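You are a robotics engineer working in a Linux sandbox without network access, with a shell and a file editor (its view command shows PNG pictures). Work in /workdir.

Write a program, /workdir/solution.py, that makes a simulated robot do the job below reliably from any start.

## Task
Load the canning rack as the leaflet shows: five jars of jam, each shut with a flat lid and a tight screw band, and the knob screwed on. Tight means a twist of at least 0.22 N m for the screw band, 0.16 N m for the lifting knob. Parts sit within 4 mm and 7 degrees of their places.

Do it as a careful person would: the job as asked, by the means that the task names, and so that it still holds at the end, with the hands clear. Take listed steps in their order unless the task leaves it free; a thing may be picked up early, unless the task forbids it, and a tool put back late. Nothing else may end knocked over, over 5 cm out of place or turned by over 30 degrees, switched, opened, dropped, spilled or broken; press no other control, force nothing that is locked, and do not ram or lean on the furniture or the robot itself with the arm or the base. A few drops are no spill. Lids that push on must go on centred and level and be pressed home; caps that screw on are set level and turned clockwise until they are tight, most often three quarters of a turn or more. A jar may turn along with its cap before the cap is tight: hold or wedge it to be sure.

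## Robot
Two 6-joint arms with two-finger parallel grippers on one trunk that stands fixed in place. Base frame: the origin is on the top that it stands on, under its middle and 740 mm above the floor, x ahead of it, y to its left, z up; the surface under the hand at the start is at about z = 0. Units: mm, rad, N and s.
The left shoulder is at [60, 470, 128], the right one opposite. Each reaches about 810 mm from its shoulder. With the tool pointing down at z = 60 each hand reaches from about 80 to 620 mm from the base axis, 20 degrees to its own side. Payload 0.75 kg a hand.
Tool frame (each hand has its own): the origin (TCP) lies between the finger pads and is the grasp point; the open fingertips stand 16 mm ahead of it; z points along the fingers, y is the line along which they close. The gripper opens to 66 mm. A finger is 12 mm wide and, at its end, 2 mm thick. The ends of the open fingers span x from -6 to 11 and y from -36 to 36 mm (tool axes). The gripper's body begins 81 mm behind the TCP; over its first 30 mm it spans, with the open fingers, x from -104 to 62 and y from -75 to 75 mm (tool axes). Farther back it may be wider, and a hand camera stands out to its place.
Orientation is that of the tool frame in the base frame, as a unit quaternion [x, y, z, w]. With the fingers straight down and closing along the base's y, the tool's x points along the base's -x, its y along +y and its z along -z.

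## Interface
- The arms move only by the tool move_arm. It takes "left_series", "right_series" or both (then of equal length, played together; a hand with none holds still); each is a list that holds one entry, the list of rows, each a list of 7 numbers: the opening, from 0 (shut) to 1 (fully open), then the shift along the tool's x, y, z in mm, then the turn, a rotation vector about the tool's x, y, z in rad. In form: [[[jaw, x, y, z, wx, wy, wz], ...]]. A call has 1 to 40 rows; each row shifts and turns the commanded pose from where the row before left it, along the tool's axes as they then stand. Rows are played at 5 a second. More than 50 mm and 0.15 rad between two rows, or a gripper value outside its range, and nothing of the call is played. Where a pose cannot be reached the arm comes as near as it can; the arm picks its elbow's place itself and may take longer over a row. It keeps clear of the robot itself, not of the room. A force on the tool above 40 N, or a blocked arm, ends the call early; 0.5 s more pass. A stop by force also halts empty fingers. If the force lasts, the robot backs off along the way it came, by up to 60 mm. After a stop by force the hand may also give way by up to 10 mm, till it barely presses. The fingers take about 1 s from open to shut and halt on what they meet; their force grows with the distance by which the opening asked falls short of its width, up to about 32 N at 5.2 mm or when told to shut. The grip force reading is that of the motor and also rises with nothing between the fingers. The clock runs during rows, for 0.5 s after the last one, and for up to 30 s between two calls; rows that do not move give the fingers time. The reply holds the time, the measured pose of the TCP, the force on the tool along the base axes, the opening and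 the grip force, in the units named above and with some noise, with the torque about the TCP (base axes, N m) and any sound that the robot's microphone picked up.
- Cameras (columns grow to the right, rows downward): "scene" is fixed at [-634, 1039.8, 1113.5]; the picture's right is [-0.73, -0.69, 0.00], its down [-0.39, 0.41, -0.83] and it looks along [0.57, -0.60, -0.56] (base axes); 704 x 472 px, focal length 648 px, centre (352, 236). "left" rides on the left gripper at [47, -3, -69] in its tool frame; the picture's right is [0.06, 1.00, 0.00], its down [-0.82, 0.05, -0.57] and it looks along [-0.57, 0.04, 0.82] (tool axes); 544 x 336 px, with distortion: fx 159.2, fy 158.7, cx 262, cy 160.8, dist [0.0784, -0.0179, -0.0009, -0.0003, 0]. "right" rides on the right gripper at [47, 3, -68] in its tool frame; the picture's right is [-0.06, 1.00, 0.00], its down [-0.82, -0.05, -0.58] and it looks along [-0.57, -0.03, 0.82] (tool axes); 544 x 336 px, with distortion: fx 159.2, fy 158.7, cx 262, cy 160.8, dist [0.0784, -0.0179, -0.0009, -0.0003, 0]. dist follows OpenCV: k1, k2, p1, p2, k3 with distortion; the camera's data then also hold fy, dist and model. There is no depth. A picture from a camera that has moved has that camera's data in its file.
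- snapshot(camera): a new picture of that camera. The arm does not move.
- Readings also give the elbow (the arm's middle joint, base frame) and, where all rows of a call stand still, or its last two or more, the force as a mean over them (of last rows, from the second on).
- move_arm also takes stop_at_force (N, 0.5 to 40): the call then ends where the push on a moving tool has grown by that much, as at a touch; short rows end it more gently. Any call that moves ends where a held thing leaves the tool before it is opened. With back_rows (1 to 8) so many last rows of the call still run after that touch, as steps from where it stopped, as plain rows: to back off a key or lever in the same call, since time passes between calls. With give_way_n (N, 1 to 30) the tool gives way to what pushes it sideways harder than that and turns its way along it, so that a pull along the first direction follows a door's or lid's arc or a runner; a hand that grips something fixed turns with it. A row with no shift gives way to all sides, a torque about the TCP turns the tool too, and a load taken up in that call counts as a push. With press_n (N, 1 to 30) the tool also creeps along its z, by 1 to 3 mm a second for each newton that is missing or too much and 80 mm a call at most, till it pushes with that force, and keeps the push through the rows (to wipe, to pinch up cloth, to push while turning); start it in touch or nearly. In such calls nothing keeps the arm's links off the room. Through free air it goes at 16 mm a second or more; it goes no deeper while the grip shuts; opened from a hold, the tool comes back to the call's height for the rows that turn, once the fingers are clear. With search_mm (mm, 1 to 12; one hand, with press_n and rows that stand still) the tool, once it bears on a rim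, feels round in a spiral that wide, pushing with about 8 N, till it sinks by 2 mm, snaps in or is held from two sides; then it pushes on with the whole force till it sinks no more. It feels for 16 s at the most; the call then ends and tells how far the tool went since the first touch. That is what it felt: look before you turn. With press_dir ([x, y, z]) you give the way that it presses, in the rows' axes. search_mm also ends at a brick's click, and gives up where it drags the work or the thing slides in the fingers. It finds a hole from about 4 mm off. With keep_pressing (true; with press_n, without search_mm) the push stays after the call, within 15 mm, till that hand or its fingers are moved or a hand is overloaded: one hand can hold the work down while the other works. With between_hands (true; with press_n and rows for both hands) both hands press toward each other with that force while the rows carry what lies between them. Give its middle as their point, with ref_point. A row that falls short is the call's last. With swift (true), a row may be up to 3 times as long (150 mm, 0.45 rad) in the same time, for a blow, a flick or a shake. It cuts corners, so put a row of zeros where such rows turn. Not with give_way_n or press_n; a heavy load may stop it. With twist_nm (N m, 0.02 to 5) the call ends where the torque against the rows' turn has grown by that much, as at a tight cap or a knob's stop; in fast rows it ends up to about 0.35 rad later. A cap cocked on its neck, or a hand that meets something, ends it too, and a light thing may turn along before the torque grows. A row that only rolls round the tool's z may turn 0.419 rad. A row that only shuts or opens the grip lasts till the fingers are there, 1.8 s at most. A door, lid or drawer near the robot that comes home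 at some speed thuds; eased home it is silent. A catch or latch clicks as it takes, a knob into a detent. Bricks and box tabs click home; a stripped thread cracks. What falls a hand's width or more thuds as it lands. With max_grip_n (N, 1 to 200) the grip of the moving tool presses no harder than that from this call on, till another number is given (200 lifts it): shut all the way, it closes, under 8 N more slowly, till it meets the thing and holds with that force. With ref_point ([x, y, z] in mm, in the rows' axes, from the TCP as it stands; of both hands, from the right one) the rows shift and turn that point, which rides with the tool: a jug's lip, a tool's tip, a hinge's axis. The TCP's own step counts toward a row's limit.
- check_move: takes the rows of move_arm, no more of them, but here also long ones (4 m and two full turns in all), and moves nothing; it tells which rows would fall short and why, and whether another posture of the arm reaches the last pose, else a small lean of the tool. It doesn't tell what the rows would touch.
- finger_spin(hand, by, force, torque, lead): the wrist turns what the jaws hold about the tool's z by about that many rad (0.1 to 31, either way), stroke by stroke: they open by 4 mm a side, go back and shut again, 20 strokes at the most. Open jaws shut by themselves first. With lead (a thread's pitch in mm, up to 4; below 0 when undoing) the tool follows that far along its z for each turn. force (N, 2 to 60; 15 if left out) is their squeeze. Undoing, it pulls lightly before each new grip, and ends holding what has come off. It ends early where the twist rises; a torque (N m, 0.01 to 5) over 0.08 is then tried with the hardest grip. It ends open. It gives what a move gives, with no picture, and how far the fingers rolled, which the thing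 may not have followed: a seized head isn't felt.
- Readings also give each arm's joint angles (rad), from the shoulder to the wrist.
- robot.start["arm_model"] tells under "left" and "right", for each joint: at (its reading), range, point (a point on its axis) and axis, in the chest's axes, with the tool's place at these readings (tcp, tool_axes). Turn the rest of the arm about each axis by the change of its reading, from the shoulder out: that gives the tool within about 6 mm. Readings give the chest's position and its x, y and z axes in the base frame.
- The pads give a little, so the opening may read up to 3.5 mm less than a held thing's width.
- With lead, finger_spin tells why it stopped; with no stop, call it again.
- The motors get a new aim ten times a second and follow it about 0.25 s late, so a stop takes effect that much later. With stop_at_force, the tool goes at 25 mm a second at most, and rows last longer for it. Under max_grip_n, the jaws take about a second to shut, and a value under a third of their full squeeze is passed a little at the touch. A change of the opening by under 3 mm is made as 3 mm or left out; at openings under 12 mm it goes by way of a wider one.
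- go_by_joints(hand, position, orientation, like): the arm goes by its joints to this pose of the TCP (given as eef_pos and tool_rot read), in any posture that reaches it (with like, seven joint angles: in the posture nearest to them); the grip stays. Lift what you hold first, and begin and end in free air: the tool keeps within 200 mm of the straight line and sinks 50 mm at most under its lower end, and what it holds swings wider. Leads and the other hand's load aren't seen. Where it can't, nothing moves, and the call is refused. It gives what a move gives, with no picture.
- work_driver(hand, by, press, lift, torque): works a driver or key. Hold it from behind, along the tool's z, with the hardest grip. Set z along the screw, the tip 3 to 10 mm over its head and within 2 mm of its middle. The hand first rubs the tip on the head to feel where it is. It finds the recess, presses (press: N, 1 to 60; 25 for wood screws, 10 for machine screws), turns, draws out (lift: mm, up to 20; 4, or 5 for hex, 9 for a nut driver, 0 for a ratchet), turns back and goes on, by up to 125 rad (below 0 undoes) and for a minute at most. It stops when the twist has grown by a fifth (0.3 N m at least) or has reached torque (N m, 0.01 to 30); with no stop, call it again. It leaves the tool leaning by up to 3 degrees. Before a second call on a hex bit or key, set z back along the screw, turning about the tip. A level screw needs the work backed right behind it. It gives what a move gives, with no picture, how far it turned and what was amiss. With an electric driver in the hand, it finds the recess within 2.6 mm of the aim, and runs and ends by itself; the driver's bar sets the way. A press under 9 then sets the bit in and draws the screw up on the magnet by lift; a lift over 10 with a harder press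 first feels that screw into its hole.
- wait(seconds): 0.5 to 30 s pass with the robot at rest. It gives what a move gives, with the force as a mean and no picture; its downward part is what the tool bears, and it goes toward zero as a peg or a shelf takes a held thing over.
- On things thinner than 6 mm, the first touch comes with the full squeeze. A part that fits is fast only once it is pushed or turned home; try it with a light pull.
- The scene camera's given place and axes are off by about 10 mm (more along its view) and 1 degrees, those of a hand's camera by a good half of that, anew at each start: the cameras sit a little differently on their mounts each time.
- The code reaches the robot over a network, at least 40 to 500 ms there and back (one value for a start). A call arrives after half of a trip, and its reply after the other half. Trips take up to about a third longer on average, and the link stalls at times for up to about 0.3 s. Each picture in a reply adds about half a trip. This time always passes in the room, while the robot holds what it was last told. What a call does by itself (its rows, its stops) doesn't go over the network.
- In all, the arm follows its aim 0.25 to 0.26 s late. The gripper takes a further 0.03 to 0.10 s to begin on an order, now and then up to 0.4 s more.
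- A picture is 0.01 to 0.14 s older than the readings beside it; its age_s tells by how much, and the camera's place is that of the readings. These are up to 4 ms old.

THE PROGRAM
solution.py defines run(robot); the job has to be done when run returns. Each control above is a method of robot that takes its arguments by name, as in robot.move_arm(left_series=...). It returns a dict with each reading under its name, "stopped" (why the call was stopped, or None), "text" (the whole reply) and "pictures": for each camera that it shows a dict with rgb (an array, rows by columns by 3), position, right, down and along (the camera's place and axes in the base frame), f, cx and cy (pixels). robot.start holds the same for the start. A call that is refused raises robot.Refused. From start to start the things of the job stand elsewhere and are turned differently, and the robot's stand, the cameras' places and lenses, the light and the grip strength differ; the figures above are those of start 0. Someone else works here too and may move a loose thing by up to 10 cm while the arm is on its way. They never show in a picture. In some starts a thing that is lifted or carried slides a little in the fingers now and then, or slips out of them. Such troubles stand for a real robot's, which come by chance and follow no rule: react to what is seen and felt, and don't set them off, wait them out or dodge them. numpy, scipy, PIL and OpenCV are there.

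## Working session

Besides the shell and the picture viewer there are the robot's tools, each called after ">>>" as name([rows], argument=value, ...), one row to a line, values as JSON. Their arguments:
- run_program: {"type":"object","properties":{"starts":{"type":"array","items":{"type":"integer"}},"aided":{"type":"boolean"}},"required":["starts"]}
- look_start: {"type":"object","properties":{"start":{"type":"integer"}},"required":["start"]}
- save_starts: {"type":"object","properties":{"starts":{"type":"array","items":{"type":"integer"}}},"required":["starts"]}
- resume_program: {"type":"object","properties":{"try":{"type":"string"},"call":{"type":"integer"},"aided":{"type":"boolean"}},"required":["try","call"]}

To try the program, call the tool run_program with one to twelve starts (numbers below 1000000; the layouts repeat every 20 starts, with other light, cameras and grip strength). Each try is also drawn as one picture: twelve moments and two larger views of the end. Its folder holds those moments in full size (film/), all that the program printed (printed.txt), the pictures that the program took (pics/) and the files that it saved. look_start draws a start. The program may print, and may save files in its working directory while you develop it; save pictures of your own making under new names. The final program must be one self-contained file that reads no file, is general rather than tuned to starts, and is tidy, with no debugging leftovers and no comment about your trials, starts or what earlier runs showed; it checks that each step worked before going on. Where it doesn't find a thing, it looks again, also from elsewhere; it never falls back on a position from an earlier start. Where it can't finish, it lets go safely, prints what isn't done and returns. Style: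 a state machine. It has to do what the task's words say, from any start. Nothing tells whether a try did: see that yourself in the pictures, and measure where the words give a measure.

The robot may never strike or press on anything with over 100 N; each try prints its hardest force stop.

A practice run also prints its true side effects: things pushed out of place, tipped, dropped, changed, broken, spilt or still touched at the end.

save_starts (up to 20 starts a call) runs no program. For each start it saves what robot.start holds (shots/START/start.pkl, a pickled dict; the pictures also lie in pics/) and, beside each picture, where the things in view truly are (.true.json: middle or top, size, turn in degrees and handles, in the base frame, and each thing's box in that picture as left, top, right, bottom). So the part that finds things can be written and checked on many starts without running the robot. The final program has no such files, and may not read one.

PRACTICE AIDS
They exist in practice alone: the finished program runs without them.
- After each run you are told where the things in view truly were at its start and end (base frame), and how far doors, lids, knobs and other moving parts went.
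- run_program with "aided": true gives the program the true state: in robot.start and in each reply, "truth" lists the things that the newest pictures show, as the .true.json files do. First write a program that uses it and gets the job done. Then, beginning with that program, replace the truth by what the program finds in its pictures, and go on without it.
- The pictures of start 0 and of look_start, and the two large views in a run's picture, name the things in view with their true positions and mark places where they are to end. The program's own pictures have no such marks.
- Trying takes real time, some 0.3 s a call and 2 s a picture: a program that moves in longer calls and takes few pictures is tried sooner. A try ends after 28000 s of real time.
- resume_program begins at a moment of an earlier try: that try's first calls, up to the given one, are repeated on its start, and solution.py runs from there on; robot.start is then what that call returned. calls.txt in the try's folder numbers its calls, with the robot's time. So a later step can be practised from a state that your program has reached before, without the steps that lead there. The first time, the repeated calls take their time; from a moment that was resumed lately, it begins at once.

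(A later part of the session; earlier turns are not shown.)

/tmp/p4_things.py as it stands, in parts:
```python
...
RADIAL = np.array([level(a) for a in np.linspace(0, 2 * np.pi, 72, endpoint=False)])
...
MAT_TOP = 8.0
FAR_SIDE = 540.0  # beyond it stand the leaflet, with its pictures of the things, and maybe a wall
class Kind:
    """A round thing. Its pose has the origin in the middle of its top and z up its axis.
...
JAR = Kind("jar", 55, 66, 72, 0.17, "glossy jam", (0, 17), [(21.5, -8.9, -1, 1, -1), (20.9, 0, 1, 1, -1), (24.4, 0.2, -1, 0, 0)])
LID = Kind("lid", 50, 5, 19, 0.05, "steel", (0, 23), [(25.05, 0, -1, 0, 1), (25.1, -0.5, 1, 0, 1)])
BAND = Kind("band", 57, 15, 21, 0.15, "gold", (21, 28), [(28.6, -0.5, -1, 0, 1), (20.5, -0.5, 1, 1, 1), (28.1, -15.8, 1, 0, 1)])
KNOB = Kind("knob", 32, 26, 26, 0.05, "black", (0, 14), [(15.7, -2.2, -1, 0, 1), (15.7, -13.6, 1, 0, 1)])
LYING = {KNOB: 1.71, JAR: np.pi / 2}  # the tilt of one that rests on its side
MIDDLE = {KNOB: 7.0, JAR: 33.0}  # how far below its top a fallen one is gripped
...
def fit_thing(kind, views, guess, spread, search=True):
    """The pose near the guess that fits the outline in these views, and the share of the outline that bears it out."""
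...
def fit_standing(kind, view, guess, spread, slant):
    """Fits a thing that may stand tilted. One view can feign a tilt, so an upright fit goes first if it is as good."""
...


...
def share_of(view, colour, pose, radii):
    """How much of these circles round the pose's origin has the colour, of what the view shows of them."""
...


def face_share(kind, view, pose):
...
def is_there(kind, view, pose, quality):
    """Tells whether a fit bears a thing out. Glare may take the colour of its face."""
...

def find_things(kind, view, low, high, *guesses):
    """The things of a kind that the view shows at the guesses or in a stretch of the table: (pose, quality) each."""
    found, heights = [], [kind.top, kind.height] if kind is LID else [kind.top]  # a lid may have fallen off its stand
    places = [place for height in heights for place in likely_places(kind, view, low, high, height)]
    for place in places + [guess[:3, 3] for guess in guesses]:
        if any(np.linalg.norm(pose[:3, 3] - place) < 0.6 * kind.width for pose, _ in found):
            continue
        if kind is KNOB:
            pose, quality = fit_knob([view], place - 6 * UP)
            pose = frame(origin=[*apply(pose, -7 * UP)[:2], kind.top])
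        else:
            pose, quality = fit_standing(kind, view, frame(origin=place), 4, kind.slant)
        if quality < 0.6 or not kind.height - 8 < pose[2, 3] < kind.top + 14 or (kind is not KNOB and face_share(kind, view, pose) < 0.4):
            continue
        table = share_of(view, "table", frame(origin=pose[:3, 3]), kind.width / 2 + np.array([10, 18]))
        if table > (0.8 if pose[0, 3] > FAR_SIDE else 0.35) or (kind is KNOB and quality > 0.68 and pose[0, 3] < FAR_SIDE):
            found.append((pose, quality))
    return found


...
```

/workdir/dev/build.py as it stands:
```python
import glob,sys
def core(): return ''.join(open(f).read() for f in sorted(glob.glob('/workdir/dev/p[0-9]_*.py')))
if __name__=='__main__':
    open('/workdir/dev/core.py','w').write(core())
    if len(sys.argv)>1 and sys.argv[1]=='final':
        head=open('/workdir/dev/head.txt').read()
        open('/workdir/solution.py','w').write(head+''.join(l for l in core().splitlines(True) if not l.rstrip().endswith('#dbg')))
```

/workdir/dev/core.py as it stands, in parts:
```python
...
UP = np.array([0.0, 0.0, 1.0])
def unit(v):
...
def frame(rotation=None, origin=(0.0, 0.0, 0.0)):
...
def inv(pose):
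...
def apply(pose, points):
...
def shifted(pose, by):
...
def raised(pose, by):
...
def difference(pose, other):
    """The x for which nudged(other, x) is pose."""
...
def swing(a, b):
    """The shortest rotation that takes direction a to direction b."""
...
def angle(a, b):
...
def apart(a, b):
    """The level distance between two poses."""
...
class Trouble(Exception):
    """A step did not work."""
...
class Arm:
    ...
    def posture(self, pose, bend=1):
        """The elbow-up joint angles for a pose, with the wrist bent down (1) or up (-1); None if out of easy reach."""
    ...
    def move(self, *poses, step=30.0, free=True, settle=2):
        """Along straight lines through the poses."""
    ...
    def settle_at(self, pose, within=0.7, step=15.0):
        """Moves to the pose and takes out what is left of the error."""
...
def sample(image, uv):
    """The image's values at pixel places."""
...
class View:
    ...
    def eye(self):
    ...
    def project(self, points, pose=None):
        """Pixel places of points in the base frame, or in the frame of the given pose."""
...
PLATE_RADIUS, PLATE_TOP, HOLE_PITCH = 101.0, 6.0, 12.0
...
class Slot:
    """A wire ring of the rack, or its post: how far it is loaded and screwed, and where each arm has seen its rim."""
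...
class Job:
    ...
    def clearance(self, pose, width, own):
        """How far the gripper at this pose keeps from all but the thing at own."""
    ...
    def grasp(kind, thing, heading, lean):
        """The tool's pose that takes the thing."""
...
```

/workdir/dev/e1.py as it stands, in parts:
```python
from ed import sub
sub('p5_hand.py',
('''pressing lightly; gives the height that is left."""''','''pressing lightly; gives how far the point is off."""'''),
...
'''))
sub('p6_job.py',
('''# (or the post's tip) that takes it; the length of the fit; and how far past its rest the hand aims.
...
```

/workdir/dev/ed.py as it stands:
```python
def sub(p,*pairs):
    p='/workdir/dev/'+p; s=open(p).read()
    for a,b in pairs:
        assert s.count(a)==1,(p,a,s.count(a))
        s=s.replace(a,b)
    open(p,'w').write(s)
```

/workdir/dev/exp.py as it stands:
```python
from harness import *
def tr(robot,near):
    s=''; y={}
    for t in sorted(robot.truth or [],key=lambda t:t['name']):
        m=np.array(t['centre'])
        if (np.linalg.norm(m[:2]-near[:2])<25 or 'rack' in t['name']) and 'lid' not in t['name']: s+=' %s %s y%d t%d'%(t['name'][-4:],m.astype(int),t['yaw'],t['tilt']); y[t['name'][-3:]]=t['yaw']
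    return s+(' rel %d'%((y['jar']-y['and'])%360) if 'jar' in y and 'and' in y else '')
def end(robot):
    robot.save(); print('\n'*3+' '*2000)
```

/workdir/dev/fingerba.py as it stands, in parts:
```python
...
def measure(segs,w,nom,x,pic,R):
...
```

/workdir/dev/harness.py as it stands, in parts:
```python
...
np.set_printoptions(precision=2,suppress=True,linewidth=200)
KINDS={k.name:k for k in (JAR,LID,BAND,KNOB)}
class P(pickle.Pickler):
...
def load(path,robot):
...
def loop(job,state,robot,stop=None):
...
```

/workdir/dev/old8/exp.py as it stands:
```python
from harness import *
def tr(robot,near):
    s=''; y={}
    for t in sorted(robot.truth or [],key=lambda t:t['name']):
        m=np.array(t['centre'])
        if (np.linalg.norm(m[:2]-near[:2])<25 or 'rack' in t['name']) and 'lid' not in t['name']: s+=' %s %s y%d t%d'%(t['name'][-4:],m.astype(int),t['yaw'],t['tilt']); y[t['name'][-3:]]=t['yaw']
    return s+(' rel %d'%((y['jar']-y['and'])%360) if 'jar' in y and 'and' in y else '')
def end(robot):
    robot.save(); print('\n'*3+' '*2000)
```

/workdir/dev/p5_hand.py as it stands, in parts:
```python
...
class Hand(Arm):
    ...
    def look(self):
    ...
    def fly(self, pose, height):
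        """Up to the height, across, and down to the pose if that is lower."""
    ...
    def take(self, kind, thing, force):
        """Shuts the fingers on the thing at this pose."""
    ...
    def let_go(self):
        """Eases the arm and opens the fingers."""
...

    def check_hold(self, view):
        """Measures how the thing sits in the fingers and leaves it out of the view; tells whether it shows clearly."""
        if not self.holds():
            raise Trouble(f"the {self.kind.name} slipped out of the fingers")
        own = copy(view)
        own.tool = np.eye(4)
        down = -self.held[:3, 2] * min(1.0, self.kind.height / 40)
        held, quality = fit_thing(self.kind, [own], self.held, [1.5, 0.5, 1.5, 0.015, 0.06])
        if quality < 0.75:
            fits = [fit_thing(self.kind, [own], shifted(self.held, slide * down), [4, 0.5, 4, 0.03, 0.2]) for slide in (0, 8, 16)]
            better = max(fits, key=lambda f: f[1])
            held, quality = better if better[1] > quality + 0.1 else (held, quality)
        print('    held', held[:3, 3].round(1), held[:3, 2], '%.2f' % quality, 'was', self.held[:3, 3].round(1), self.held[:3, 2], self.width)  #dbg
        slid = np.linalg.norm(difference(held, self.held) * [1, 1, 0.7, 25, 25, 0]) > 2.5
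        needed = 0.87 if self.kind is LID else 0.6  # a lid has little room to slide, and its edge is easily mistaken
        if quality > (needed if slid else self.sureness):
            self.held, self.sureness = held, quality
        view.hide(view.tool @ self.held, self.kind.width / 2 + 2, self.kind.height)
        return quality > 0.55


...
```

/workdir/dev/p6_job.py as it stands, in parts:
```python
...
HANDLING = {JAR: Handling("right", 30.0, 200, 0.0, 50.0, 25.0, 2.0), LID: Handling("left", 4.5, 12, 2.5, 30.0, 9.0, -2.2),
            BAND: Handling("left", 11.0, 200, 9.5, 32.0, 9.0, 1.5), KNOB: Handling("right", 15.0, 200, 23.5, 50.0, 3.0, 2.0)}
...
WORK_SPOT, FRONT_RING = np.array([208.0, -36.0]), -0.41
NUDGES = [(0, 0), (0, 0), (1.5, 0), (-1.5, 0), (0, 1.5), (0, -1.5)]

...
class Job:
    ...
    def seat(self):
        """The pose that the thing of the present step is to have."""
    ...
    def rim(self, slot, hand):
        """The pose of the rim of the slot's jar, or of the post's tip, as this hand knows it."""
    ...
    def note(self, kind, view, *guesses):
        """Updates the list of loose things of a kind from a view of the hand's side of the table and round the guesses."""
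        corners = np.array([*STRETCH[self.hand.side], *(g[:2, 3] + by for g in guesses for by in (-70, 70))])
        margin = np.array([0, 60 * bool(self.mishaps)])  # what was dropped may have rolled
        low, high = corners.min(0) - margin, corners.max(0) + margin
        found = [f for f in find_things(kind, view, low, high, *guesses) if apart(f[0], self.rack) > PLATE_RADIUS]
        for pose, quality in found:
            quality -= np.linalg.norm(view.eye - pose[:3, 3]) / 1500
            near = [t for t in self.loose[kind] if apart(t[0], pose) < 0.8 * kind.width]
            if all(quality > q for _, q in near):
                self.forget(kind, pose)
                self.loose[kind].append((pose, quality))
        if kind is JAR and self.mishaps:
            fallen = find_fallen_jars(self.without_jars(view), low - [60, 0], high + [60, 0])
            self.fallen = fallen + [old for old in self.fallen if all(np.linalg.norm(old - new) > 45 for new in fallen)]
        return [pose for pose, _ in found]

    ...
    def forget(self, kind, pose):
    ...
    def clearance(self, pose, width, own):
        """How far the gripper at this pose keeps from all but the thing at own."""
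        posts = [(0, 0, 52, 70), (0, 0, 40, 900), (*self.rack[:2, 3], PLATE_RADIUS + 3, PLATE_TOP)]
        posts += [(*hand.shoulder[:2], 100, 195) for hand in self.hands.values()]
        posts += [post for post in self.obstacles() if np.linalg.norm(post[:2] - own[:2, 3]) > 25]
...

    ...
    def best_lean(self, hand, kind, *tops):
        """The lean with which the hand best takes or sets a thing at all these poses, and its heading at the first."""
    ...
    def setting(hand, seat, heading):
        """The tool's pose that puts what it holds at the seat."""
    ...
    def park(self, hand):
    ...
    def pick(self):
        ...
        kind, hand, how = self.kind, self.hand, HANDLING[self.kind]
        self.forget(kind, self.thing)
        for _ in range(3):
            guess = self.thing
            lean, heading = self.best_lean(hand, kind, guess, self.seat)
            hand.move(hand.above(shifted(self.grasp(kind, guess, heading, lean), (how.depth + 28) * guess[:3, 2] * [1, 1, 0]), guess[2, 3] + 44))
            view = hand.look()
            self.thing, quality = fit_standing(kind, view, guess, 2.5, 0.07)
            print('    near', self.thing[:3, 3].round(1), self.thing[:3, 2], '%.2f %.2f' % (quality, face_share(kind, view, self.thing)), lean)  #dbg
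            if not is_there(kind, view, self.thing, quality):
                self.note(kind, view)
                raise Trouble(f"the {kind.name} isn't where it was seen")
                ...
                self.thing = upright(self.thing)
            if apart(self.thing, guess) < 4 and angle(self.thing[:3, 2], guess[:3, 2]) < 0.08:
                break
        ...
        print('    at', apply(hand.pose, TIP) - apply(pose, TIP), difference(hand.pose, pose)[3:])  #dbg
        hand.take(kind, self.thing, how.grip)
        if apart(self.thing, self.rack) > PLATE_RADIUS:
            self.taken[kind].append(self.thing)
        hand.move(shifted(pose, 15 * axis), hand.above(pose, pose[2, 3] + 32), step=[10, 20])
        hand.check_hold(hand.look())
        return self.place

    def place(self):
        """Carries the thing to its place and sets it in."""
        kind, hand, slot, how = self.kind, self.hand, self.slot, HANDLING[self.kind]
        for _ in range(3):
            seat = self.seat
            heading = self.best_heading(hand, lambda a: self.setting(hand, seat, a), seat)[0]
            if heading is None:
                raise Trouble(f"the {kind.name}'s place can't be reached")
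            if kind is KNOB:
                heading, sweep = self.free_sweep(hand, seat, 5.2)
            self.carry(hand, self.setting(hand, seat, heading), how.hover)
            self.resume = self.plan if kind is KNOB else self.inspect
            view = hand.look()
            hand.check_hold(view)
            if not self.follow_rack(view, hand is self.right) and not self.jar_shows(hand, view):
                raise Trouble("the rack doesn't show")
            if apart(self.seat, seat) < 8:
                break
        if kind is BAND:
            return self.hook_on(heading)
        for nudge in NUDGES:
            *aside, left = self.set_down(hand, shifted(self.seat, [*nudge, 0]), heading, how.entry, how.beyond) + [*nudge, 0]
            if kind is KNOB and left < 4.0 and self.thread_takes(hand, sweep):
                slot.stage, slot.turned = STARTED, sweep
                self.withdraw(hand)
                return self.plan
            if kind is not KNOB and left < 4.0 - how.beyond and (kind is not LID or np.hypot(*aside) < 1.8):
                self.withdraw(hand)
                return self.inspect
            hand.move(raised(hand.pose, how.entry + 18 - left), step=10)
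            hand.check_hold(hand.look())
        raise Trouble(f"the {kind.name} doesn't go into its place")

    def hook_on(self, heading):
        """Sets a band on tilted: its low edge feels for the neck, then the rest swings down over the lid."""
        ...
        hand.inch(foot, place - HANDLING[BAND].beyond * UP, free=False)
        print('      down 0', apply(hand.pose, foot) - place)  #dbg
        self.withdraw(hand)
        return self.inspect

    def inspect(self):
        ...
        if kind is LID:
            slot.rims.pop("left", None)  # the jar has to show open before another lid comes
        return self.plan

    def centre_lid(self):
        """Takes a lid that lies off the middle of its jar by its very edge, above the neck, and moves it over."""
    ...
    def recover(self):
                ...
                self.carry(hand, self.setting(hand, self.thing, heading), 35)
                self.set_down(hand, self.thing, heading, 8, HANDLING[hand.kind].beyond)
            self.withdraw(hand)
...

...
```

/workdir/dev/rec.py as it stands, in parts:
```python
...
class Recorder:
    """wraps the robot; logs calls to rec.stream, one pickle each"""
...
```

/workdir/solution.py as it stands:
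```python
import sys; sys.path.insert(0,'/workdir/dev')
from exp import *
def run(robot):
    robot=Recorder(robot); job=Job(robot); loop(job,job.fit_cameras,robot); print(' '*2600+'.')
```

```bash
cd /workdir; rm dev/upviews.pkl; cat > /tmp/m.py <<'E'
import sys; sys.path.insert(0,'/workdir/dev')
from exp import *
job,name=load('/workdir/runs/037_start217/ck/376.pkl',None)
print(name,job.left.limits)
M=np.array([340.,20,200])
for hand,s in ((job.left,1),(job.right,-1)):
    for h in np.arange(-3.14,3.1,np.pi/4):
        o=[]
        for lean in (-.3,0,.3):
            thing=frame(swing(UP,[0,s,0]),M); p=job.grasp(LID,thing,h,lean); q=hand.posture(p); qb=hand.posture(shifted(p,[0,50*s,0]))
            o.append('-' if q is None or qb is None else '%s c%d'%(q[3:].round(1),job.clearance(p,66,thing)))
        print(hand.side,'%.2f'%h,'cam',p[:3,0].round(1),o,None if q is None else q[:3].round(1))
E
python3 /tmp/m.py
```

```text
recover [[-3.05  3.05]
 [-1.82  1.22]
 [ 0.03  3.11]
 [-3.05  3.05]
 [-1.83  2.2 ]
 [-3.05  3.05]]
left -3.14 cam [ 1.  -0.3 -0. ] ['[2.6 0.9 2. ] c56', '[2.1 1.1 2.3] c59', '[1.8 1.3 2.5] c34'] [0.6 0.4 1.8]
left -2.35 cam [ 0.7 -0.3 -0.7] ['-', '-', '-'] None
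left -1.57 cam [-0.  -0.3 -1. ] ['[ 1.6  0.8 -2. ] c73', '[ 2.1  1.1 -2.4] c62', '[ 2.3  1.4 -2.6] c47'] [0.7 0.5 2. ]
left -0.78 cam [-0.7 -0.3 -0.7] ['[ 1.6  1.1 -1.2] c42', '[ 2.1  1.1 -1.6] c57', '[ 2.6  1.2 -2. ] c52'] [0.8 0.3 2.1]
left 0.00 cam [-1.  -0.3  0. ] ['[ 1.8  1.3 -0.6] c-14', '[ 2.1  1.1 -0.9] c26', '[ 2.6  0.9 -1.2] c56'] [0.8 0.2 2.2]
left 0.79 cam [-0.7 -0.3  0.7] ['[ 2.   1.4 -0.1] c-13', '[ 2.1  1.1 -0.1] c26', '[ 2.1  0.6 -0. ] c63'] [0.8 0.1 2.1]
left 1.57 cam [ 0.  -0.3  1. ] ['[2.3 1.4 0.5] c31', '[2.1 1.1 0.7] c57', '[1.7 0.8 1.1] c69'] [0.7 0.2 1.9]
left 2.36 cam [ 0.7 -0.3  0.7] ['[2.6 1.2 1.1] c42', '[2.1 1.1 1.5] c62', '[1.6 1.1 1.9] c47'] [0.7 0.3 1.8]
right -3.14 cam [1.  0.3 0. ] ['[2.7 0.8 1.9] c48', '[2.1 1.  2.3] c48', '[1.8 1.2 2.5] c34'] [0.7 0.5 1.7]
right -2.35 cam [0.7 0.3 0.7] ['[2.6 1.1 1.1] c2', '[2.1 1.  1.5] c28', '[1.6 1.  1.9] c47'] [0.7 0.4 1.7]
right -1.57 cam [-0.   0.3  1. ] ['[2.4 1.3 0.5] c13', '[2.1 1.  0.7] c18', '[1.7 0.7 1.2] c52'] [0.8 0.3 1.8]
right -0.78 cam [-0.7  0.3  0.7] ['[ 2.1  1.3 -0.1] c-14', '[ 2.1  1.  -0.1] c26', '[ 2.2  0.6 -0. ] c63'] [0.9 0.2 1.9]
right 0.00 cam [-1.   0.3 -0. ] ['[ 1.8  1.2 -0.6] c-14', '[ 2.1  1.  -0.8] c26', '[ 2.6  0.8 -1.2] c48'] [0.9 0.3 2. ]
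right 0.79 cam [-0.7  0.3 -0.7] ['[ 1.6  1.  -1.2] c42', '[ 2.1  1.  -1.6] c57', '[ 2.6  1.1 -2. ] c47'] [0.9 0.4 2. ]
right 1.57 cam [ 0.   0.3 -1. ] ['[ 1.6  0.7 -1.9] c74', '[ 2.1  1.  -2.4] c62', '[ 2.4  1.3 -2.6] c35'] [0.8 0.5 1.9]
right 2.36 cam [ 0.7  0.3 -0.7] ['-', '-', '-'] None
```

```bash
cd /workdir; grep -c "turn_over" dev/p6_job.py; mkdir -p dev/old14; cp dev/p?_*.py dev/old14/; cat > /tmp/e.py <<'E'
import sys; sys.path.insert(0,'/workdir/dev')
from ed import sub
sub('p4_things.py',
('''LYING = {KNOB''','''SEAL = Kind("upturned lid", 50, 4, 10, 0.15, "jam", (20, 27), [(25.05, -1.5, -1, 0, 1), (25.1, -3, 1, 0, 1), (21.2, -1.5, 1, 1, 1)])
CUP = Kind("upturned band", 57, 15, 21, 0.15, "gold", (21, 28),
           [(28.2, -0.3, -1, 0, 1), (26.2, 0, 1, 1, 1), (20.5, -14.5, -1, 1, 1), (20.5, -14.5, 1, 1, 1), (28.6, -15, 1, 0, 1)])
UPTURNED = {LID: SEAL, BAND: CUP}
LYING = {KNOB'''),
('''def find_things(kind''','''def shows_underside(shape, view, pose):
    """Tells whether a view shows a lid's seal round its steel boss, or a band's shaded groove in place of its even flange."""
    if shape is SEAL:
        return face_share(SEAL, view, pose) > 0.4 and share_of(view, "steel", pose, [5, 10, 15]) > 0.5
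    shades = np.log(sample(view.grey, view.project(RADIAL * np.reshape([22.5, 24, 25.5], (-1, 1, 1)), pose)) + 5)
    return face_share(CUP, view, pose) > 0.6 and np.ptp(np.percentile(shades, [15, 85])) > 0.68


def fit_either_way(kind, view, guess):
    """Fits a thing that may lie upside down: the shape that it shows, its pose and how well that fits."""
    pose, quality = fit_standing(kind, view, guess, 2.5, 0.07)
    if kind in UPTURNED and quality < 0.85:
        other, rival = fit_standing(UPTURNED[kind], view, guess, 3, 0.12)
        if rival > 0.55 and shows_underside(UPTURNED[kind], view, other):
            return UPTURNED[kind], other, rival
    return kind, pose, quality


def find_things(kind'''),
('''        table = share_of(view, "table", frame(origin=pose[:3, 3]), kind.width / 2 + np.array([10, 18]))
        if table > (0.8 if pose[0, 3] > FAR_SIDE else 0.35) or (kind is KNOB and quality > 0.68 and pose[0, 3] < FAR_SIDE):
''','''        if kind is SEAL and not shows_underside(SEAL, view, pose):
            continue
        table = share_of(view, "table", frame(origin=pose[:3, 3]), kind.width / 2 + np.array([10, 18]))
        unmistakable = kind is SEAL or (kind is KNOB and quality > 0.68)
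        if table > 0.8 or (pose[0, 3] < FAR_SIDE and (table > 0.35 or unmistakable)):
'''))
sub('p5_hand.py',
('''    def check_hold(self, view):''','''    def measure(self, kind, guess):
        """The pose near the guess of a thing that faces the hand, whichever way that points; None if it doesn't show."""
        view = self.look()
        view.tool = np.eye(4)
        seen, quality = fit_thing(kind, [view], inv(self.pose) @ guess, [3, 3, 2.5, 0.05, 0.05])
        print('    faces', difference(seen, inv(self.pose) @ guess), '%.2f' % quality)  #dbg
        return self.pose @ seen if quality > 0.55 else None

    def check_hold(self, view):'''),
('''0.87 if self.kind is LID else''','''0.87 if self.kind in (LID, SEAL) else'''))
sub('p6_job.py',
('''NUDGES = [''','''MEETING, MEETING_ROLLS = np.array([340.0, 20.0, 200.0]), {"left": np.pi / 2, "right": np.pi}  # with these the fingers cross
NUDGES = ['''),
('''        found = [f for f in find_things(kind, view, low, high, *guesses) if apart(f[0], self.rack) > PLATE_RADIUS]
''','''        found, inner = find_things(kind, view, low, high, *guesses), PLATE_RADIUS
        if kind in UPTURNED and self.mishaps:
            inner -= 20  # it may lie on the edge of the rack's plate
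            seals = find_things(SEAL, view, low, high, *guesses) if kind is LID else []
            found = seals + [f for f in found if all(apart(f[0], seal) > 20 for seal, _ in seals)]
        found = [f for f in found if apart(f[0], self.rack) > inner]
'''),
('''PLATE_RADIUS + 3, PLATE_TOP)]''','''PLATE_RADIUS + 3, PLATE_TOP - 3)]'''),
('''        self.forget(kind, self.thing)
        for _ in range(3):
            guess = self.thing
            lean, heading = self.best_lean(hand, kind, guess, self.seat)
''','''        self.forget(kind, self.thing)
        shape = kind
        for _ in range(3):
            guess, expected = self.thing, shape
            lean, heading = self.best_lean(hand, kind, guess, *[self.seat] * (shape is kind))
'''),
('''            self.thing, quality = fit_standing(kind, view, guess, 2.5, 0.07)
            print('    near', self.thing[:3, 3].round(1), self.thing[:3, 2], '%.2f %.2f' % (quality, face_share(kind, view, self.thing)), lean)  #dbg
            if not is_there(kind, view, self.thing, quality):
''','''            shape, self.thing, quality = fit_either_way(kind, view, guess)
            print('    near', self.thing[:3, 3].round(1), self.thing[:3, 2], '%.2f %.2f' % (quality, face_share(shape, view, self.thing)), lean, shape.name * (shape is not kind))  #dbg
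            if not is_there(shape, view, self.thing, quality):
'''),
('''            if apart(self.thing, guess) < 4 and angle(''','''            if shape is expected and apart(self.thing, guess) < 4 and angle('''),
('''        hand.take(kind, self.thing, how.grip)
        if apart(self.thing, self.rack) > PLATE_RADIUS:''','''        hand.take(shape, self.thing, how.grip)
        if apart(self.thing, self.rack) > PLATE_RADIUS + kind.width / 2:'''),
('''        hand.check_hold(hand.look())
        return self.place

''','''        hand.check_hold(hand.look())
        return self.place if shape is kind else self.turn_over

    def turn_over(self):
        """Hands a lid or band that was taken upside down to the other hand, which takes it from the far side."""
        kind, giver, taker = self.kind, self.hand, self.other(self.hand)
        way = unit((taker.shoulder - giver.shoulder) * [0, 1, 0])
        lean = self.best_lean(taker, kind, raised(self.rim(self.slot, taker), HANDLING[kind].rest))[0]
        shown = self.setting(giver, frame(swing(UP, -way), MEETING), MEETING_ROLLS[giver.side])
        giver.fly(shown, MEETING[2])
        giver.settle_at(shown, within=2)
        giver.check_hold(giver.look())
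        bottom = giver.pose @ giver.held
        top = frame(swing(UP, -bottom[:3, 2]), apply(bottom, -giver.kind.height * UP))
        taker.jaw = 1.0
        taker.fly(shifted(self.grasp(kind, top, MEETING_ROLLS[taker.side], lean), 50 * way), MEETING[2])
        try:
            for gap in (14, 0):
                top = taker.measure(kind, top)
                if top is None:
                    raise Trouble(f"the {kind.name} doesn't show to the hand that is to take it")
                top = frame(swing(UP, top[:3, 2]), top[:3, 3])
                pose = shifted(self.grasp(kind, top, MEETING_ROLLS[taker.side], lean), gap * way)
                taker.settle_at(pose, within=0.8, step=8)
                print('    meet', difference(taker.pose, pose), taker.aim - taker.q)  #dbg
            taker.take(kind, top, HANDLING[kind].grip)
            spots = [frame(origin=[*p[:2, 3], MAT_TOP + kind.height]) for p in self.taken[JAR]] + self.taken[kind]
            self.hand, self.thing = taker, min(spots, key=lambda spot: abs(np.linalg.norm(spot[:3, 3] - taker.shoulder) - 350))
        finally:
            idle = self.other(self.hand)
            idle.let_go()
            idle.move(shifted(idle.pose, -50 * idle.pose[:3, 2]), step=12)
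            self.park(idle)
        taker.check_hold(taker.look())
        return self.place

'''),
('''        print('      down 0', apply(hand.pose, foot) - place)  #dbg
''','''        print('      down 0', apply(hand.pose, foot) - place)  #dbg
        import copy as _c; _h = _c.copy(hand); _h.check_hold(hand.look()); print('      sits', difference(_h.pose @ _h.held, seat)[:5], '%.2f' % _h.sureness)  #dbg
'''),
('''            slot.rims.pop("left", None)  # the jar has to show open before another lid comes
        return self.plan
''','''            slot.rims.pop("left", None)  # the jar has to show open before another lid comes
        self.resume, self.fall = self.plan, seat[:3, 3]
        raise Trouble(f"the {kind.name} doesn't show in its place")
'''),
('''8, HANDLING[hand.kind].beyond)''','''8, HANDLING[self.kind].beyond)'''))
E
python3 /tmp/e.py; sed -i 's/KINDS={k.name:k for k in (JAR,LID,BAND,KNOB)}/KINDS={k.name:k for k in (JAR,LID,BAND,KNOB,SEAL,CUP)}/' dev/harness.py; python3 dev/build.py; grep -n "^\[" runs/037_start217/printed.txt | sed -n '/^[0-9]*:\[36/,+16p' | cut -c1-80; grep "^\[" runs/034_start204/printed.txt | sed -n '/^\[23/,+14p' | cut -c1-80
```

```text
0
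264:[361] inspect lid 1 t=635
266:[362] plan lid 1 t=635
267:[362] find lid 2 t=635
269:[364] pick lid 2 t=639
277:[375] place lid 2 t=656
282:[376] recover lid 2 t=663
283:[380] plan lid 2 t=670
284:[380] seek lid 2 t=670
287:[384] find lid 2 t=681
289:[403] find lid 2 t=734
292:[417] recover lid 2 t=774
293:[419] plan lid 2 t=780
294:[420] find lid 2 t=784
296:[439] find lid 2 t=834
299:[453] recover lid 2 t=874
300:[455] plan lid 2 t=880
301:[456] find lid 2 t=885
[230] inspect lid 4 t=341
[231] plan lid 4 t=341
[231] find lid 0 t=341
[233] pick lid 0 t=345
[244] place lid 0 t=359
[245] recover lid 0 t=366
[249] plan lid 0 t=371
[249] seek lid 0 t=371
[253] find lid 0 t=381
[255] pick lid 0 t=388
[257] recover lid 0 t=392
[261] plan lid 0 t=397
[261] find lid 0 t=397
[263] pick lid 0 t=404
[274] place lid 0 t=418
```

```bash
cd /workdir; cat > dev/res.py <<'E'
import sys,os; sys.path.insert(0,'/workdir/dev')
from exp import *
CKS={217:'037_start217/ck/380.pkl',204:'034_start204/ck/249.pkl'}
def run(robot):
    robot=Recorder(robot); job,name=load('/workdir/runs/'+CKS[int(os.getcwd().split('start')[-1])],robot)
    for s in job.slots+[job.post]:
        for k,v in vars(Slot(s.place)).items(): s.__dict__.setdefault(k,v)
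    was=sum(s.stage for s in job.slots); n=robot.n
    loop(job,getattr(job,name),robot,stop=lambda j,s:sum(x.stage for x in j.slots)>was or robot.n>n+130); print(' '*2600+'.')
E
cp dev/res.py solution.py
```

```text
(no output)
```

>>> resume_program(try="034_start204", call=249)

```text
start 204: the program ran to its end; ended at 423 s after 31 calls; force stops 0; side effects: none; picture: runs/038_start204/film.png
truly, at the start (base frame, mm): canning rack middle [338.0, -25.0, 50.0], turned -84.0 degrees; canning jar middle [186.0, -191.0, 39.0], turned 78.0 degrees; flat lid middle [240.0, 156.0, 19.0], turned 92.0 degrees; canning jar middle [323.0, -209.0, 41.0], turned 86.0 degrees; flat lid middle [324.0, 159.0, 19.0], turned 92.0 degrees; canning jar middle [409.0, -215.0, 41.0], turned 86.0 degrees; flat lid middle [408.0, 162.0, 19.0], turned 92.0 degrees; canning jar middle [258.0, -348.0, 38.0], turned 12.0 degrees; flat lid middle [237.0, 237.0, 19.0], turned 92.0 degrees; canning jar middle [355.0, -313.0, 41.0], turned 136.0 degrees; flat lid middle [321.0, 241.0, 19.0], turned 92.0 degrees; screw band middle [234.0, 319.0, 16.0], turned 92.0 degrees; screw band middle [318.0, 323.0, 16.0], turned 92.0 degrees; screw band middle [406.0, 282.0, 16.0], turned 123.0 degrees; screw band middle [225.0, 447.0, 14.0], turned -83.0 degrees; screw band middle [319.0, 451.0, 14.0], turned -28.0 degrees
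truly, at the end (base frame, mm): canning rack middle [200.0, -35.0, 50.0], turned -115.0 degrees; canning jar middle [246.0, 15.0, 39.0], turned 81.0 degrees; flat lid middle [264.0, -65.0, 72.0], turned 39.0 degrees; canning jar middle [166.0, 26.0, 39.0], turned -170.0 degrees; flat lid middle [192.0, -104.0, 72.0], turned 88.0 degrees; canning jar middle [263.0, -65.0, 39.0], turned 138.0 degrees; flat lid middle [408.0, 162.0, 19.0], turned 92.0 degrees; canning jar middle [191.0, -105.0, 39.0], turned 63.0 degrees; flat lid middle [237.0, 237.0, 19.0], turned 92.0 degrees; canning jar middle [131.0, -50.0, 39.0], turned 140.0 degrees; flat lid middle [326.0, 3.0, 3.0], turned -178.0 degrees; screw band middle [234.0, 319.0, 16.0], turned 92.0 degrees; screw band middle [318.0, 323.0, 16.0], turned 92.0 degrees; screw band middle [406.0, 282.0, 16.0], turned 123.0 degrees; screw band middle [225.0, 447.0, 14.0], turned -83.0 degrees; screw band middle [319.0, 451.0, 14.0], turned -28.0 degrees
                                                                                                                                                                                                                                                                                                                                                                                                                                                                                                                                                                                                                                                                                                                                                                                                                                                                                                                                                                                                                                                                                                                                                                                                                                                                                                                                                                                                                                        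                                                                                                                                                                                                                                                                                                                                                                                                                                                                                                                                                                                                                                                                                                                                                                                                                                                                                                                                                                                                                                                                                                                                                          .
```

```bash
cd /workdir; grep -v "^ *\.$" runs/038_start204/printed.txt | cut -c1-170 | head -50
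```

```text
[249] seek lid 0 t=371
    rack 39 [-0.27  0.46  0.21 -0.    0.    0.  ]
    rack 28 [-0.14 -0.38  0.58 -0.    0.   -0.  ]
[253] find lid 0 t=382
    guess [245.47 153.98  19.19] [-0.02  0.02  1.  ] 0.32 -1.0404133421399164
[255] pick lid 0 t=387
    near [245.9 155.6  21.6] [0.01 0.02 1.  ] 0.83 0.98 0.32 
      inch [ 1.06  0.21 -1.18]
      inch [-0.85  0.01 -0.23]
      inch [ 0.12  1.04 -0.99]
      inch [ 0.77 -0.95  0.53]
    at [-1.32 -0.03 -0.09] [-0.    0.01  0.  ]
    held [-1.6  0.2 11.7] [-0.3  -0.01 -0.95] 0.72 was [-1.7  0.  10.9] [-0.3  -0.01 -0.95] 48.8
[266] place lid 0 t=402
    carry [ 64.  51.  51.  51.  65.  95. 116.] 0.0 [334.  38.]
    held [-1.  -0.2 11.6] [-0.28 -0.02 -0.96] 0.80 was [-1.6  0.2 11.7] [-0.3  -0.01 -0.95] 48.8
    rack 49 [-0.11 -0.25  0.74 -0.   -0.    0.  ]
      inch [-1.01 -0.99 -1.23]
      inch [ 0.22  0.23 -1.42]
      down 5.6 [ 0.04 -0.77  8.22] [1.0, -2.7, 5.1]
    held [-0.8 -0.4 11.1] [-0.29 -0.02 -0.96] 0.76 was [-1.  -0.2 11.6] [-0.28 -0.02 -0.96] 48.8
      inch [ 0.02  0.26 -1.1 ]
      down 5.6 [-1.42  0.33  3.92] [-0.8, 2.2, 1.8]
[279] inspect lid 0 t=422
    placed [273.3 -65.1  75.1] [ 0.19  0.12  0.17 -0.01  0.02] 0.74 1.00 jam 0.000
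[280] plan lid 0 t=422
[280] end [2, 1, 1, 1, 2] 0
```

```bash
cd /workdir; python3 - <<'E'
import sys; sys.path.insert(0,'/workdir/dev')
from exp import *
job,name=load('/workdir/runs/038_start204/ck/253.pkl',None)
print([(p[:3,3].round(0),round(q,2)) for p,q in job.loose[LID]])
E
sed -i 's/    was=sum/    job.loose[LID]=[]; was=sum/' dev/res.py; cp dev/res.py solution.py
```

```text
[(array([241., 237.,  20.]), np.float64(0.64)), (array([413., 165.,  24.]), np.float64(0.61)), (array([245., 154.,  19.]), np.float64(0.72)), (array([335.,   4.,   4.]), np.float64(0.64))]
```

>>> resume_program(try="034_start204", call=249)

```text
start 204: the program ran to its end; ended at 477 s after 51 calls; force stops 0; side effects: none; picture: runs/039_start204/film.png
truly, at the start (base frame, mm): canning rack middle [338.0, -25.0, 50.0], turned -84.0 degrees; canning jar middle [186.0, -191.0, 39.0], turned 78.0 degrees; flat lid middle [240.0, 156.0, 19.0], turned 92.0 degrees; canning jar middle [323.0, -209.0, 41.0], turned 86.0 degrees; flat lid middle [324.0, 159.0, 19.0], turned 92.0 degrees; canning jar middle [409.0, -215.0, 41.0], turned 86.0 degrees; flat lid middle [408.0, 162.0, 19.0], turned 92.0 degrees; canning jar middle [258.0, -348.0, 38.0], turned 12.0 degrees; flat lid middle [237.0, 237.0, 19.0], turned 92.0 degrees; canning jar middle [355.0, -313.0, 41.0], turned 136.0 degrees; flat lid middle [321.0, 241.0, 19.0], turned 92.0 degrees; screw band middle [234.0, 319.0, 16.0], turned 92.0 degrees; screw band middle [318.0, 323.0, 16.0], turned 92.0 degrees; screw band middle [406.0, 282.0, 16.0], turned 123.0 degrees; screw band middle [225.0, 447.0, 14.0], turned -83.0 degrees; screw band middle [319.0, 451.0, 14.0], turned -28.0 degrees
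truly, at the end (base frame, mm): canning rack middle [200.0, -35.0, 50.0], turned -115.0 degrees; canning jar middle [246.0, 15.0, 39.0], turned 81.0 degrees; flat lid middle [240.0, 156.0, 19.0], turned 92.0 degrees; canning jar middle [166.0, 26.0, 39.0], turned -170.0 degrees; flat lid middle [192.0, -104.0, 72.0], turned 88.0 degrees; canning jar middle [264.0, -65.0, 39.0], turned 138.0 degrees; flat lid middle [408.0, 162.0, 19.0], turned 92.0 degrees; canning jar middle [191.0, -105.0, 39.0], turned 63.0 degrees; flat lid middle [237.0, 237.0, 19.0], turned 92.0 degrees; canning jar middle [131.0, -50.0, 39.0], turned 140.0 degrees; flat lid middle [264.0, -65.0, 72.0], turned 171.0 degrees; screw band middle [234.0, 319.0, 16.0], turned 92.0 degrees; screw band middle [318.0, 323.0, 16.0], turned 92.0 degrees; screw band middle [406.0, 282.0, 16.0], turned 123.0 degrees; screw band middle [225.0, 447.0, 14.0], turned -83.0 degrees; screw band middle [319.0, 451.0, 14.0], turned -28.0 degrees
                                                                                                                                                                                                                                                                                                                                                                                                                                                                                                                                                                                                                                                                                                                                                                                                                                                                                                                                                                                                                                                                                                                                                                                                                                                                                                                                                                                                                                      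                                                                                                                                                                                                                                                                                                                                                                                                                                                                                                                                                                                                                                                                                                                                                                                                                                                                                                                                                                                                                                                                                                                                                            .
```

```bash
cd /workdir; grep -v "^ *\.$" runs/039_start204/printed.txt | grep -v inch | cut -c1-170 | head -70
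```

```text
[249] seek lid 0 t=371
    rack 38 [-0.25  0.44  0.16  0.    0.    0.  ]
    rack 22 [-0.12 -0.42  0.51  0.    0.   -0.  ]
[253] find lid 0 t=382
    guess [335.24   3.49   4.28] [ 0.02 -0.01  1.  ] 0.32 -2.437985265341039
[255] pick lid 0 t=389
    near [335.    3.7   7.4] [-0.04 -0.    1.  ] 0.87 0.47 0.32 upturned lid
    near [333.    3.6   2.4] [ 0.01 -0.02  1.  ] 0.93 0.84 0.0 
    near [333.2   3.1   3.6] [ 0.03 -0.02  1.  ] 0.70 0.60 0.32 upturned lid
    at [-0.56  0.48  2.97] [ 0. -0. -0.]
    held [ 0.3  0.3 14.4] [-0.31 -0.   -0.95] 0.90 was [ 2.7  0.  14.6] [-0.31  0.01 -0.95] 48.6
[270] turn_over lid 0 t=412
    held [ 0.6  0.1 14.3] [-0.32 -0.   -0.95] 0.77 was [ 0.3  0.3 14.4] [-0.31 -0.   -0.95] 48.6
    faces [ 1.74 -6.66 -1.96  0.   -0.    0.  ] 0.82
    meet [ 0.09 -0.15 -0.06  0.    0.01  0.  ] [-0. -0. -0.  0.  0. -0.]
    faces [ 0.49 -0.72  0.27  0.01  0.02 -0.  ] 0.81
    meet [ 0.26 -0.76 -0.57 -0.    0.01 -0.  ] [-0.   -0.03 -0.02 -0.   -0.    0.  ]
    held [ 1.  -0.  10.9] [-0.02 -0.03 -1.  ] 0.81 was [ 1.3  0.  11.5] [-0. -0. -1.] 48.7
[288] place lid 0 t=452
    carry [208. 202. 190. 173. 156. 141. 130. 124. 126. 132.] 16.61735539153034 [290. -81.]
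    held [ 0.7 -0.2 12.2] [ 0.05 -0.04 -1.  ] 0.96 was [ 1.  -0.  10.9] [-0.02 -0.03 -1.  ] 48.7
    rack 53 [-0.1   0.32  0.12 -0.    0.    0.  ]
      down 5.6 [ 0.76 -0.16  7.18] [-0.7, 0.0, 3.6]
      down 2.2 [-0.32  0.11  2.57] [-3.3, -3.6, 1.3]
[299] inspect lid 0 t=477
    placed [273.  -64.5  76. ] [ 0.37 -0.39  1.46  0.01 -0.02] 0.78 1.00 jam 0.000
[300] plan lid 0 t=477
[300] end [2, 1, 1, 1, 2] 0
```

```bash
cd /workdir; python3 - <<'E'
import sys; sys.path.insert(0,'/workdir/dev')
from ed import sub
sub('p4_things.py',('''    if kind in UPTURNED and quality < 0.85:''','''    if kind is LID or (kind is BAND and quality < 0.85):'''))
sub('p5_hand.py',('''inv(self.pose) @ guess, [3, 3, 2.5, 0.05, 0.05])''','''inv(self.pose) @ guess, [4.5, 4.5, 3, 0.05, 0.05])'''))
E
python3 dev/build.py
```

```text
(no output)
```

>>> resume_program(try="037_start217", call=380)

```text
start 217: the program ran to its end; ended at 855 s after 78 calls; force stops 0; side effects: none; picture: runs/040_start217/film.png
truly, at the start (base frame, mm): canning rack middle [399.0, -15.0, 50.0], turned -91.0 degrees; canning jar middle [239.0, -174.0, 41.0], turned 29.0 degrees; flat lid middle [291.0, 157.0, 19.0], turned 90.0 degrees; canning jar middle [357.0, -208.0, 41.0], turned 86.0 degrees; flat lid middle [375.0, 157.0, 19.0], turned 90.0 degrees; canning jar middle [457.0, -219.0, 41.0], turned 90.0 degrees; flat lid middle [459.0, 157.0, 19.0], turned 90.0 degrees; canning jar middle [242.0, -343.0, 38.0], turned -175.0 degrees; flat lid middle [291.0, 239.0, 19.0], turned 90.0 degrees; canning jar middle [351.0, -294.0, 41.0], turned 86.0 degrees; flat lid middle [375.0, 239.0, 19.0], turned 90.0 degrees; screw band middle [291.0, 321.0, 16.0], turned 90.0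 degrees; screw band middle [375.0, 321.0, 16.0], turned 90.0 degrees; screw band middle [468.0, 231.0, 16.0], turned -20.0 degrees; screw band middle [466.0, 437.0, 16.0], turned 26.0 degrees; screw band middle [267.0, 444.0, 13.0], turned 147.0 degrees
truly, at the end (base frame, mm): canning rack middle [204.0, -37.0, 50.0], turned -114.0 degrees; canning jar middle [250.0, 16.0, 39.0], turned 39.0 degrees; flat lid middle [135.0, -51.0, 72.0], turned 62.0 degrees; canning jar middle [170.0, 23.0, 39.0], turned 170.0 degrees; flat lid middle [251.0, 16.0, 72.0], turned 69.0 degrees; canning jar middle [135.0, -51.0, 39.0], turned 91.0 degrees; flat lid middle [170.0, 22.0, 72.0], turned 134.0 degrees; canning jar middle [197.0, -106.0, 39.0], turned -151.0 degrees; flat lid middle [198.0, -105.0, 72.0], turned 80.0 degrees; canning jar middle [269.0, -65.0, 39.0], turned 156.0 degrees; flat lid middle [268.0, -64.0, 72.0], turned 58.0 degrees; screw band middle [291.0, 321.0, 16.0], turned 90.0 degrees; screw band middle [375.0, 321.0, 16.0], turned 90.0 degrees; screw band middle [468.0, 231.0, 16.0], turned -20.0 degrees; screw band middle [466.0, 437.0, 16.0], turned 26.0 degrees; screw band middle [267.0, 444.0, 13.0], turned 147.0 degrees
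                                                                                                                                                                                                                                                                                                                                                                                                                                                                                                                                                                                                                                                                                                                                                                                                                                                                                                                                                                                                                                                                                                                                                                                                                                                                                                                                                                                                                                                                                                                                                                                                                                                                                                                                                                                                                                                                                                                                                                                                                                                                                                                                                                                                                                                                                                                                                                                                                                                                                                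                                                                                                  .
```

```bash
cd /workdir; grep -v "^ *\.$" runs/040_start217/printed.txt | grep -v inch | cut -c1-170 | head -70
```

```text
[380] seek lid 2 t=670
    rack 56 [ 0.48 -1.01  0.57 -0.    0.    0.  ]
    rack 60 [ 0.52 -1.87  0.79 -0.    0.    0.  ]
[384] find lid 2 t=680
    guess [225.02  61.66   9.35] [ 0.01 -0.02  1.  ] 0.32 -1.587112349116853
[386] pick lid 2 t=688
pick: the left arm can't reach the lid at [224.  61.   7.]
    TROUBLE
[386] recover lid 2 t=688
[388] plan lid 2 t=694
[388] find lid 2 t=694
    guess [314.16  11.7    9.98] [0.29 0.02 0.96] 0.0 -2.6648016326466246
    guess [223.88  62.22   8.49] [ 0.01 -0.01  1.  ] 0.48 -1.7890478152178961
[396] pick lid 2 t=720
    near [223.1  63.1  10.4] [-0. -0.  1.] 0.93 0.78 0.48 upturned lid
pick: the left arm can't reach [224.  69.  54.]
    TROUBLE
[398] recover lid 2 t=726
[402] plan lid 2 t=736
[402] find lid 2 t=736
    guess [223.82  62.11   7.58] [ 0.01 -0.01  1.  ] -0.16 1.4107454379563242
[406] pick lid 2 t=750
    near [223.3  64.4   9. ] [ 0.   -0.01  1.  ] 0.96 0.94 -0.16 upturned lid
    near [223.2  64.6   9.1] [ 0.   -0.01  1.  ] 0.94 0.93 -0.16 upturned lid
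    at [-0.09 -0.25  0.84] [ 0.   -0.01 -0.  ]
    held [ 2.2 -0.1 12.1] [ 0.16 -0.02 -0.99] 1.00 was [ 1.7  0.  12.1] [ 0.16 -0.   -0.99] 48.9
[419] turn_over lid 2 t=775
    held [ 2.5 -0.  11.3] [ 0.14 -0.01 -0.99] 0.98 was [ 2.2 -0.1 12.1] [ 0.16 -0.02 -0.99] 48.9
    faces [-1.42 -1.5   0.42  0.02  0.02 -0.  ] 0.72
    meet [-0.21  0.49 -0.59 -0.    0.   -0.  ] [-0.   -0.   -0.02 -0.   -0.    0.  ]
    faces [ 0.24 -0.54 -0.08 -0.06 -0.04 -0.  ] 0.62
    meet [ 0.52  0.17  0.92  0.   -0.   -0.  ] [ 0.   -0.03 -0.01  0.   -0.   -0.  ]
    held [ 0.7 -0.2 12.8] [ 0.01  0.04 -1.  ] 0.82 was [ 1.7  0.  11.2] [ 0.  0. -1.] 48.9
[439] place lid 2 t=818
    carry [203. 150. 151. 131. 116. 105. 112. 111.] 0.0 [217.  68.]
    held [ 1.3 -0.2 11.6] [-0.01  0.02 -1.  ] 0.80 was [ 0.7 -0.2 12.8] [ 0.01  0.04 -1.  ] 48.9
    rack 46 [ 0.    0.2  -0.55  0.    0.   -0.  ]
      down 5.6 [-0.26  0.89  7.87] [1.4, 3.3, 4.2]
    held [ 1.2 -0.2 11.8] [ 0.    0.02 -1.  ] 0.81 was [ 0.7 -0.2 12.8] [ 0.01  0.04 -1.  ] 48.9
      down 5.6 [0.39 0.29 6.52] [-1.2, -4.7, 2.5]
      down 2.2 [0.29 1.49 3.34] [-0.3, -5.8, 0.5]
[457] inspect lid 2 t=854
    placed [175.9  23.3  74.8] [ 1.55 -1.35  0.28  0.01 -0.01] 0.88 1.00 jam 0.000
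[458] plan lid 2 t=854
[458] end [2, 2, 2, 2, 2] 0
```

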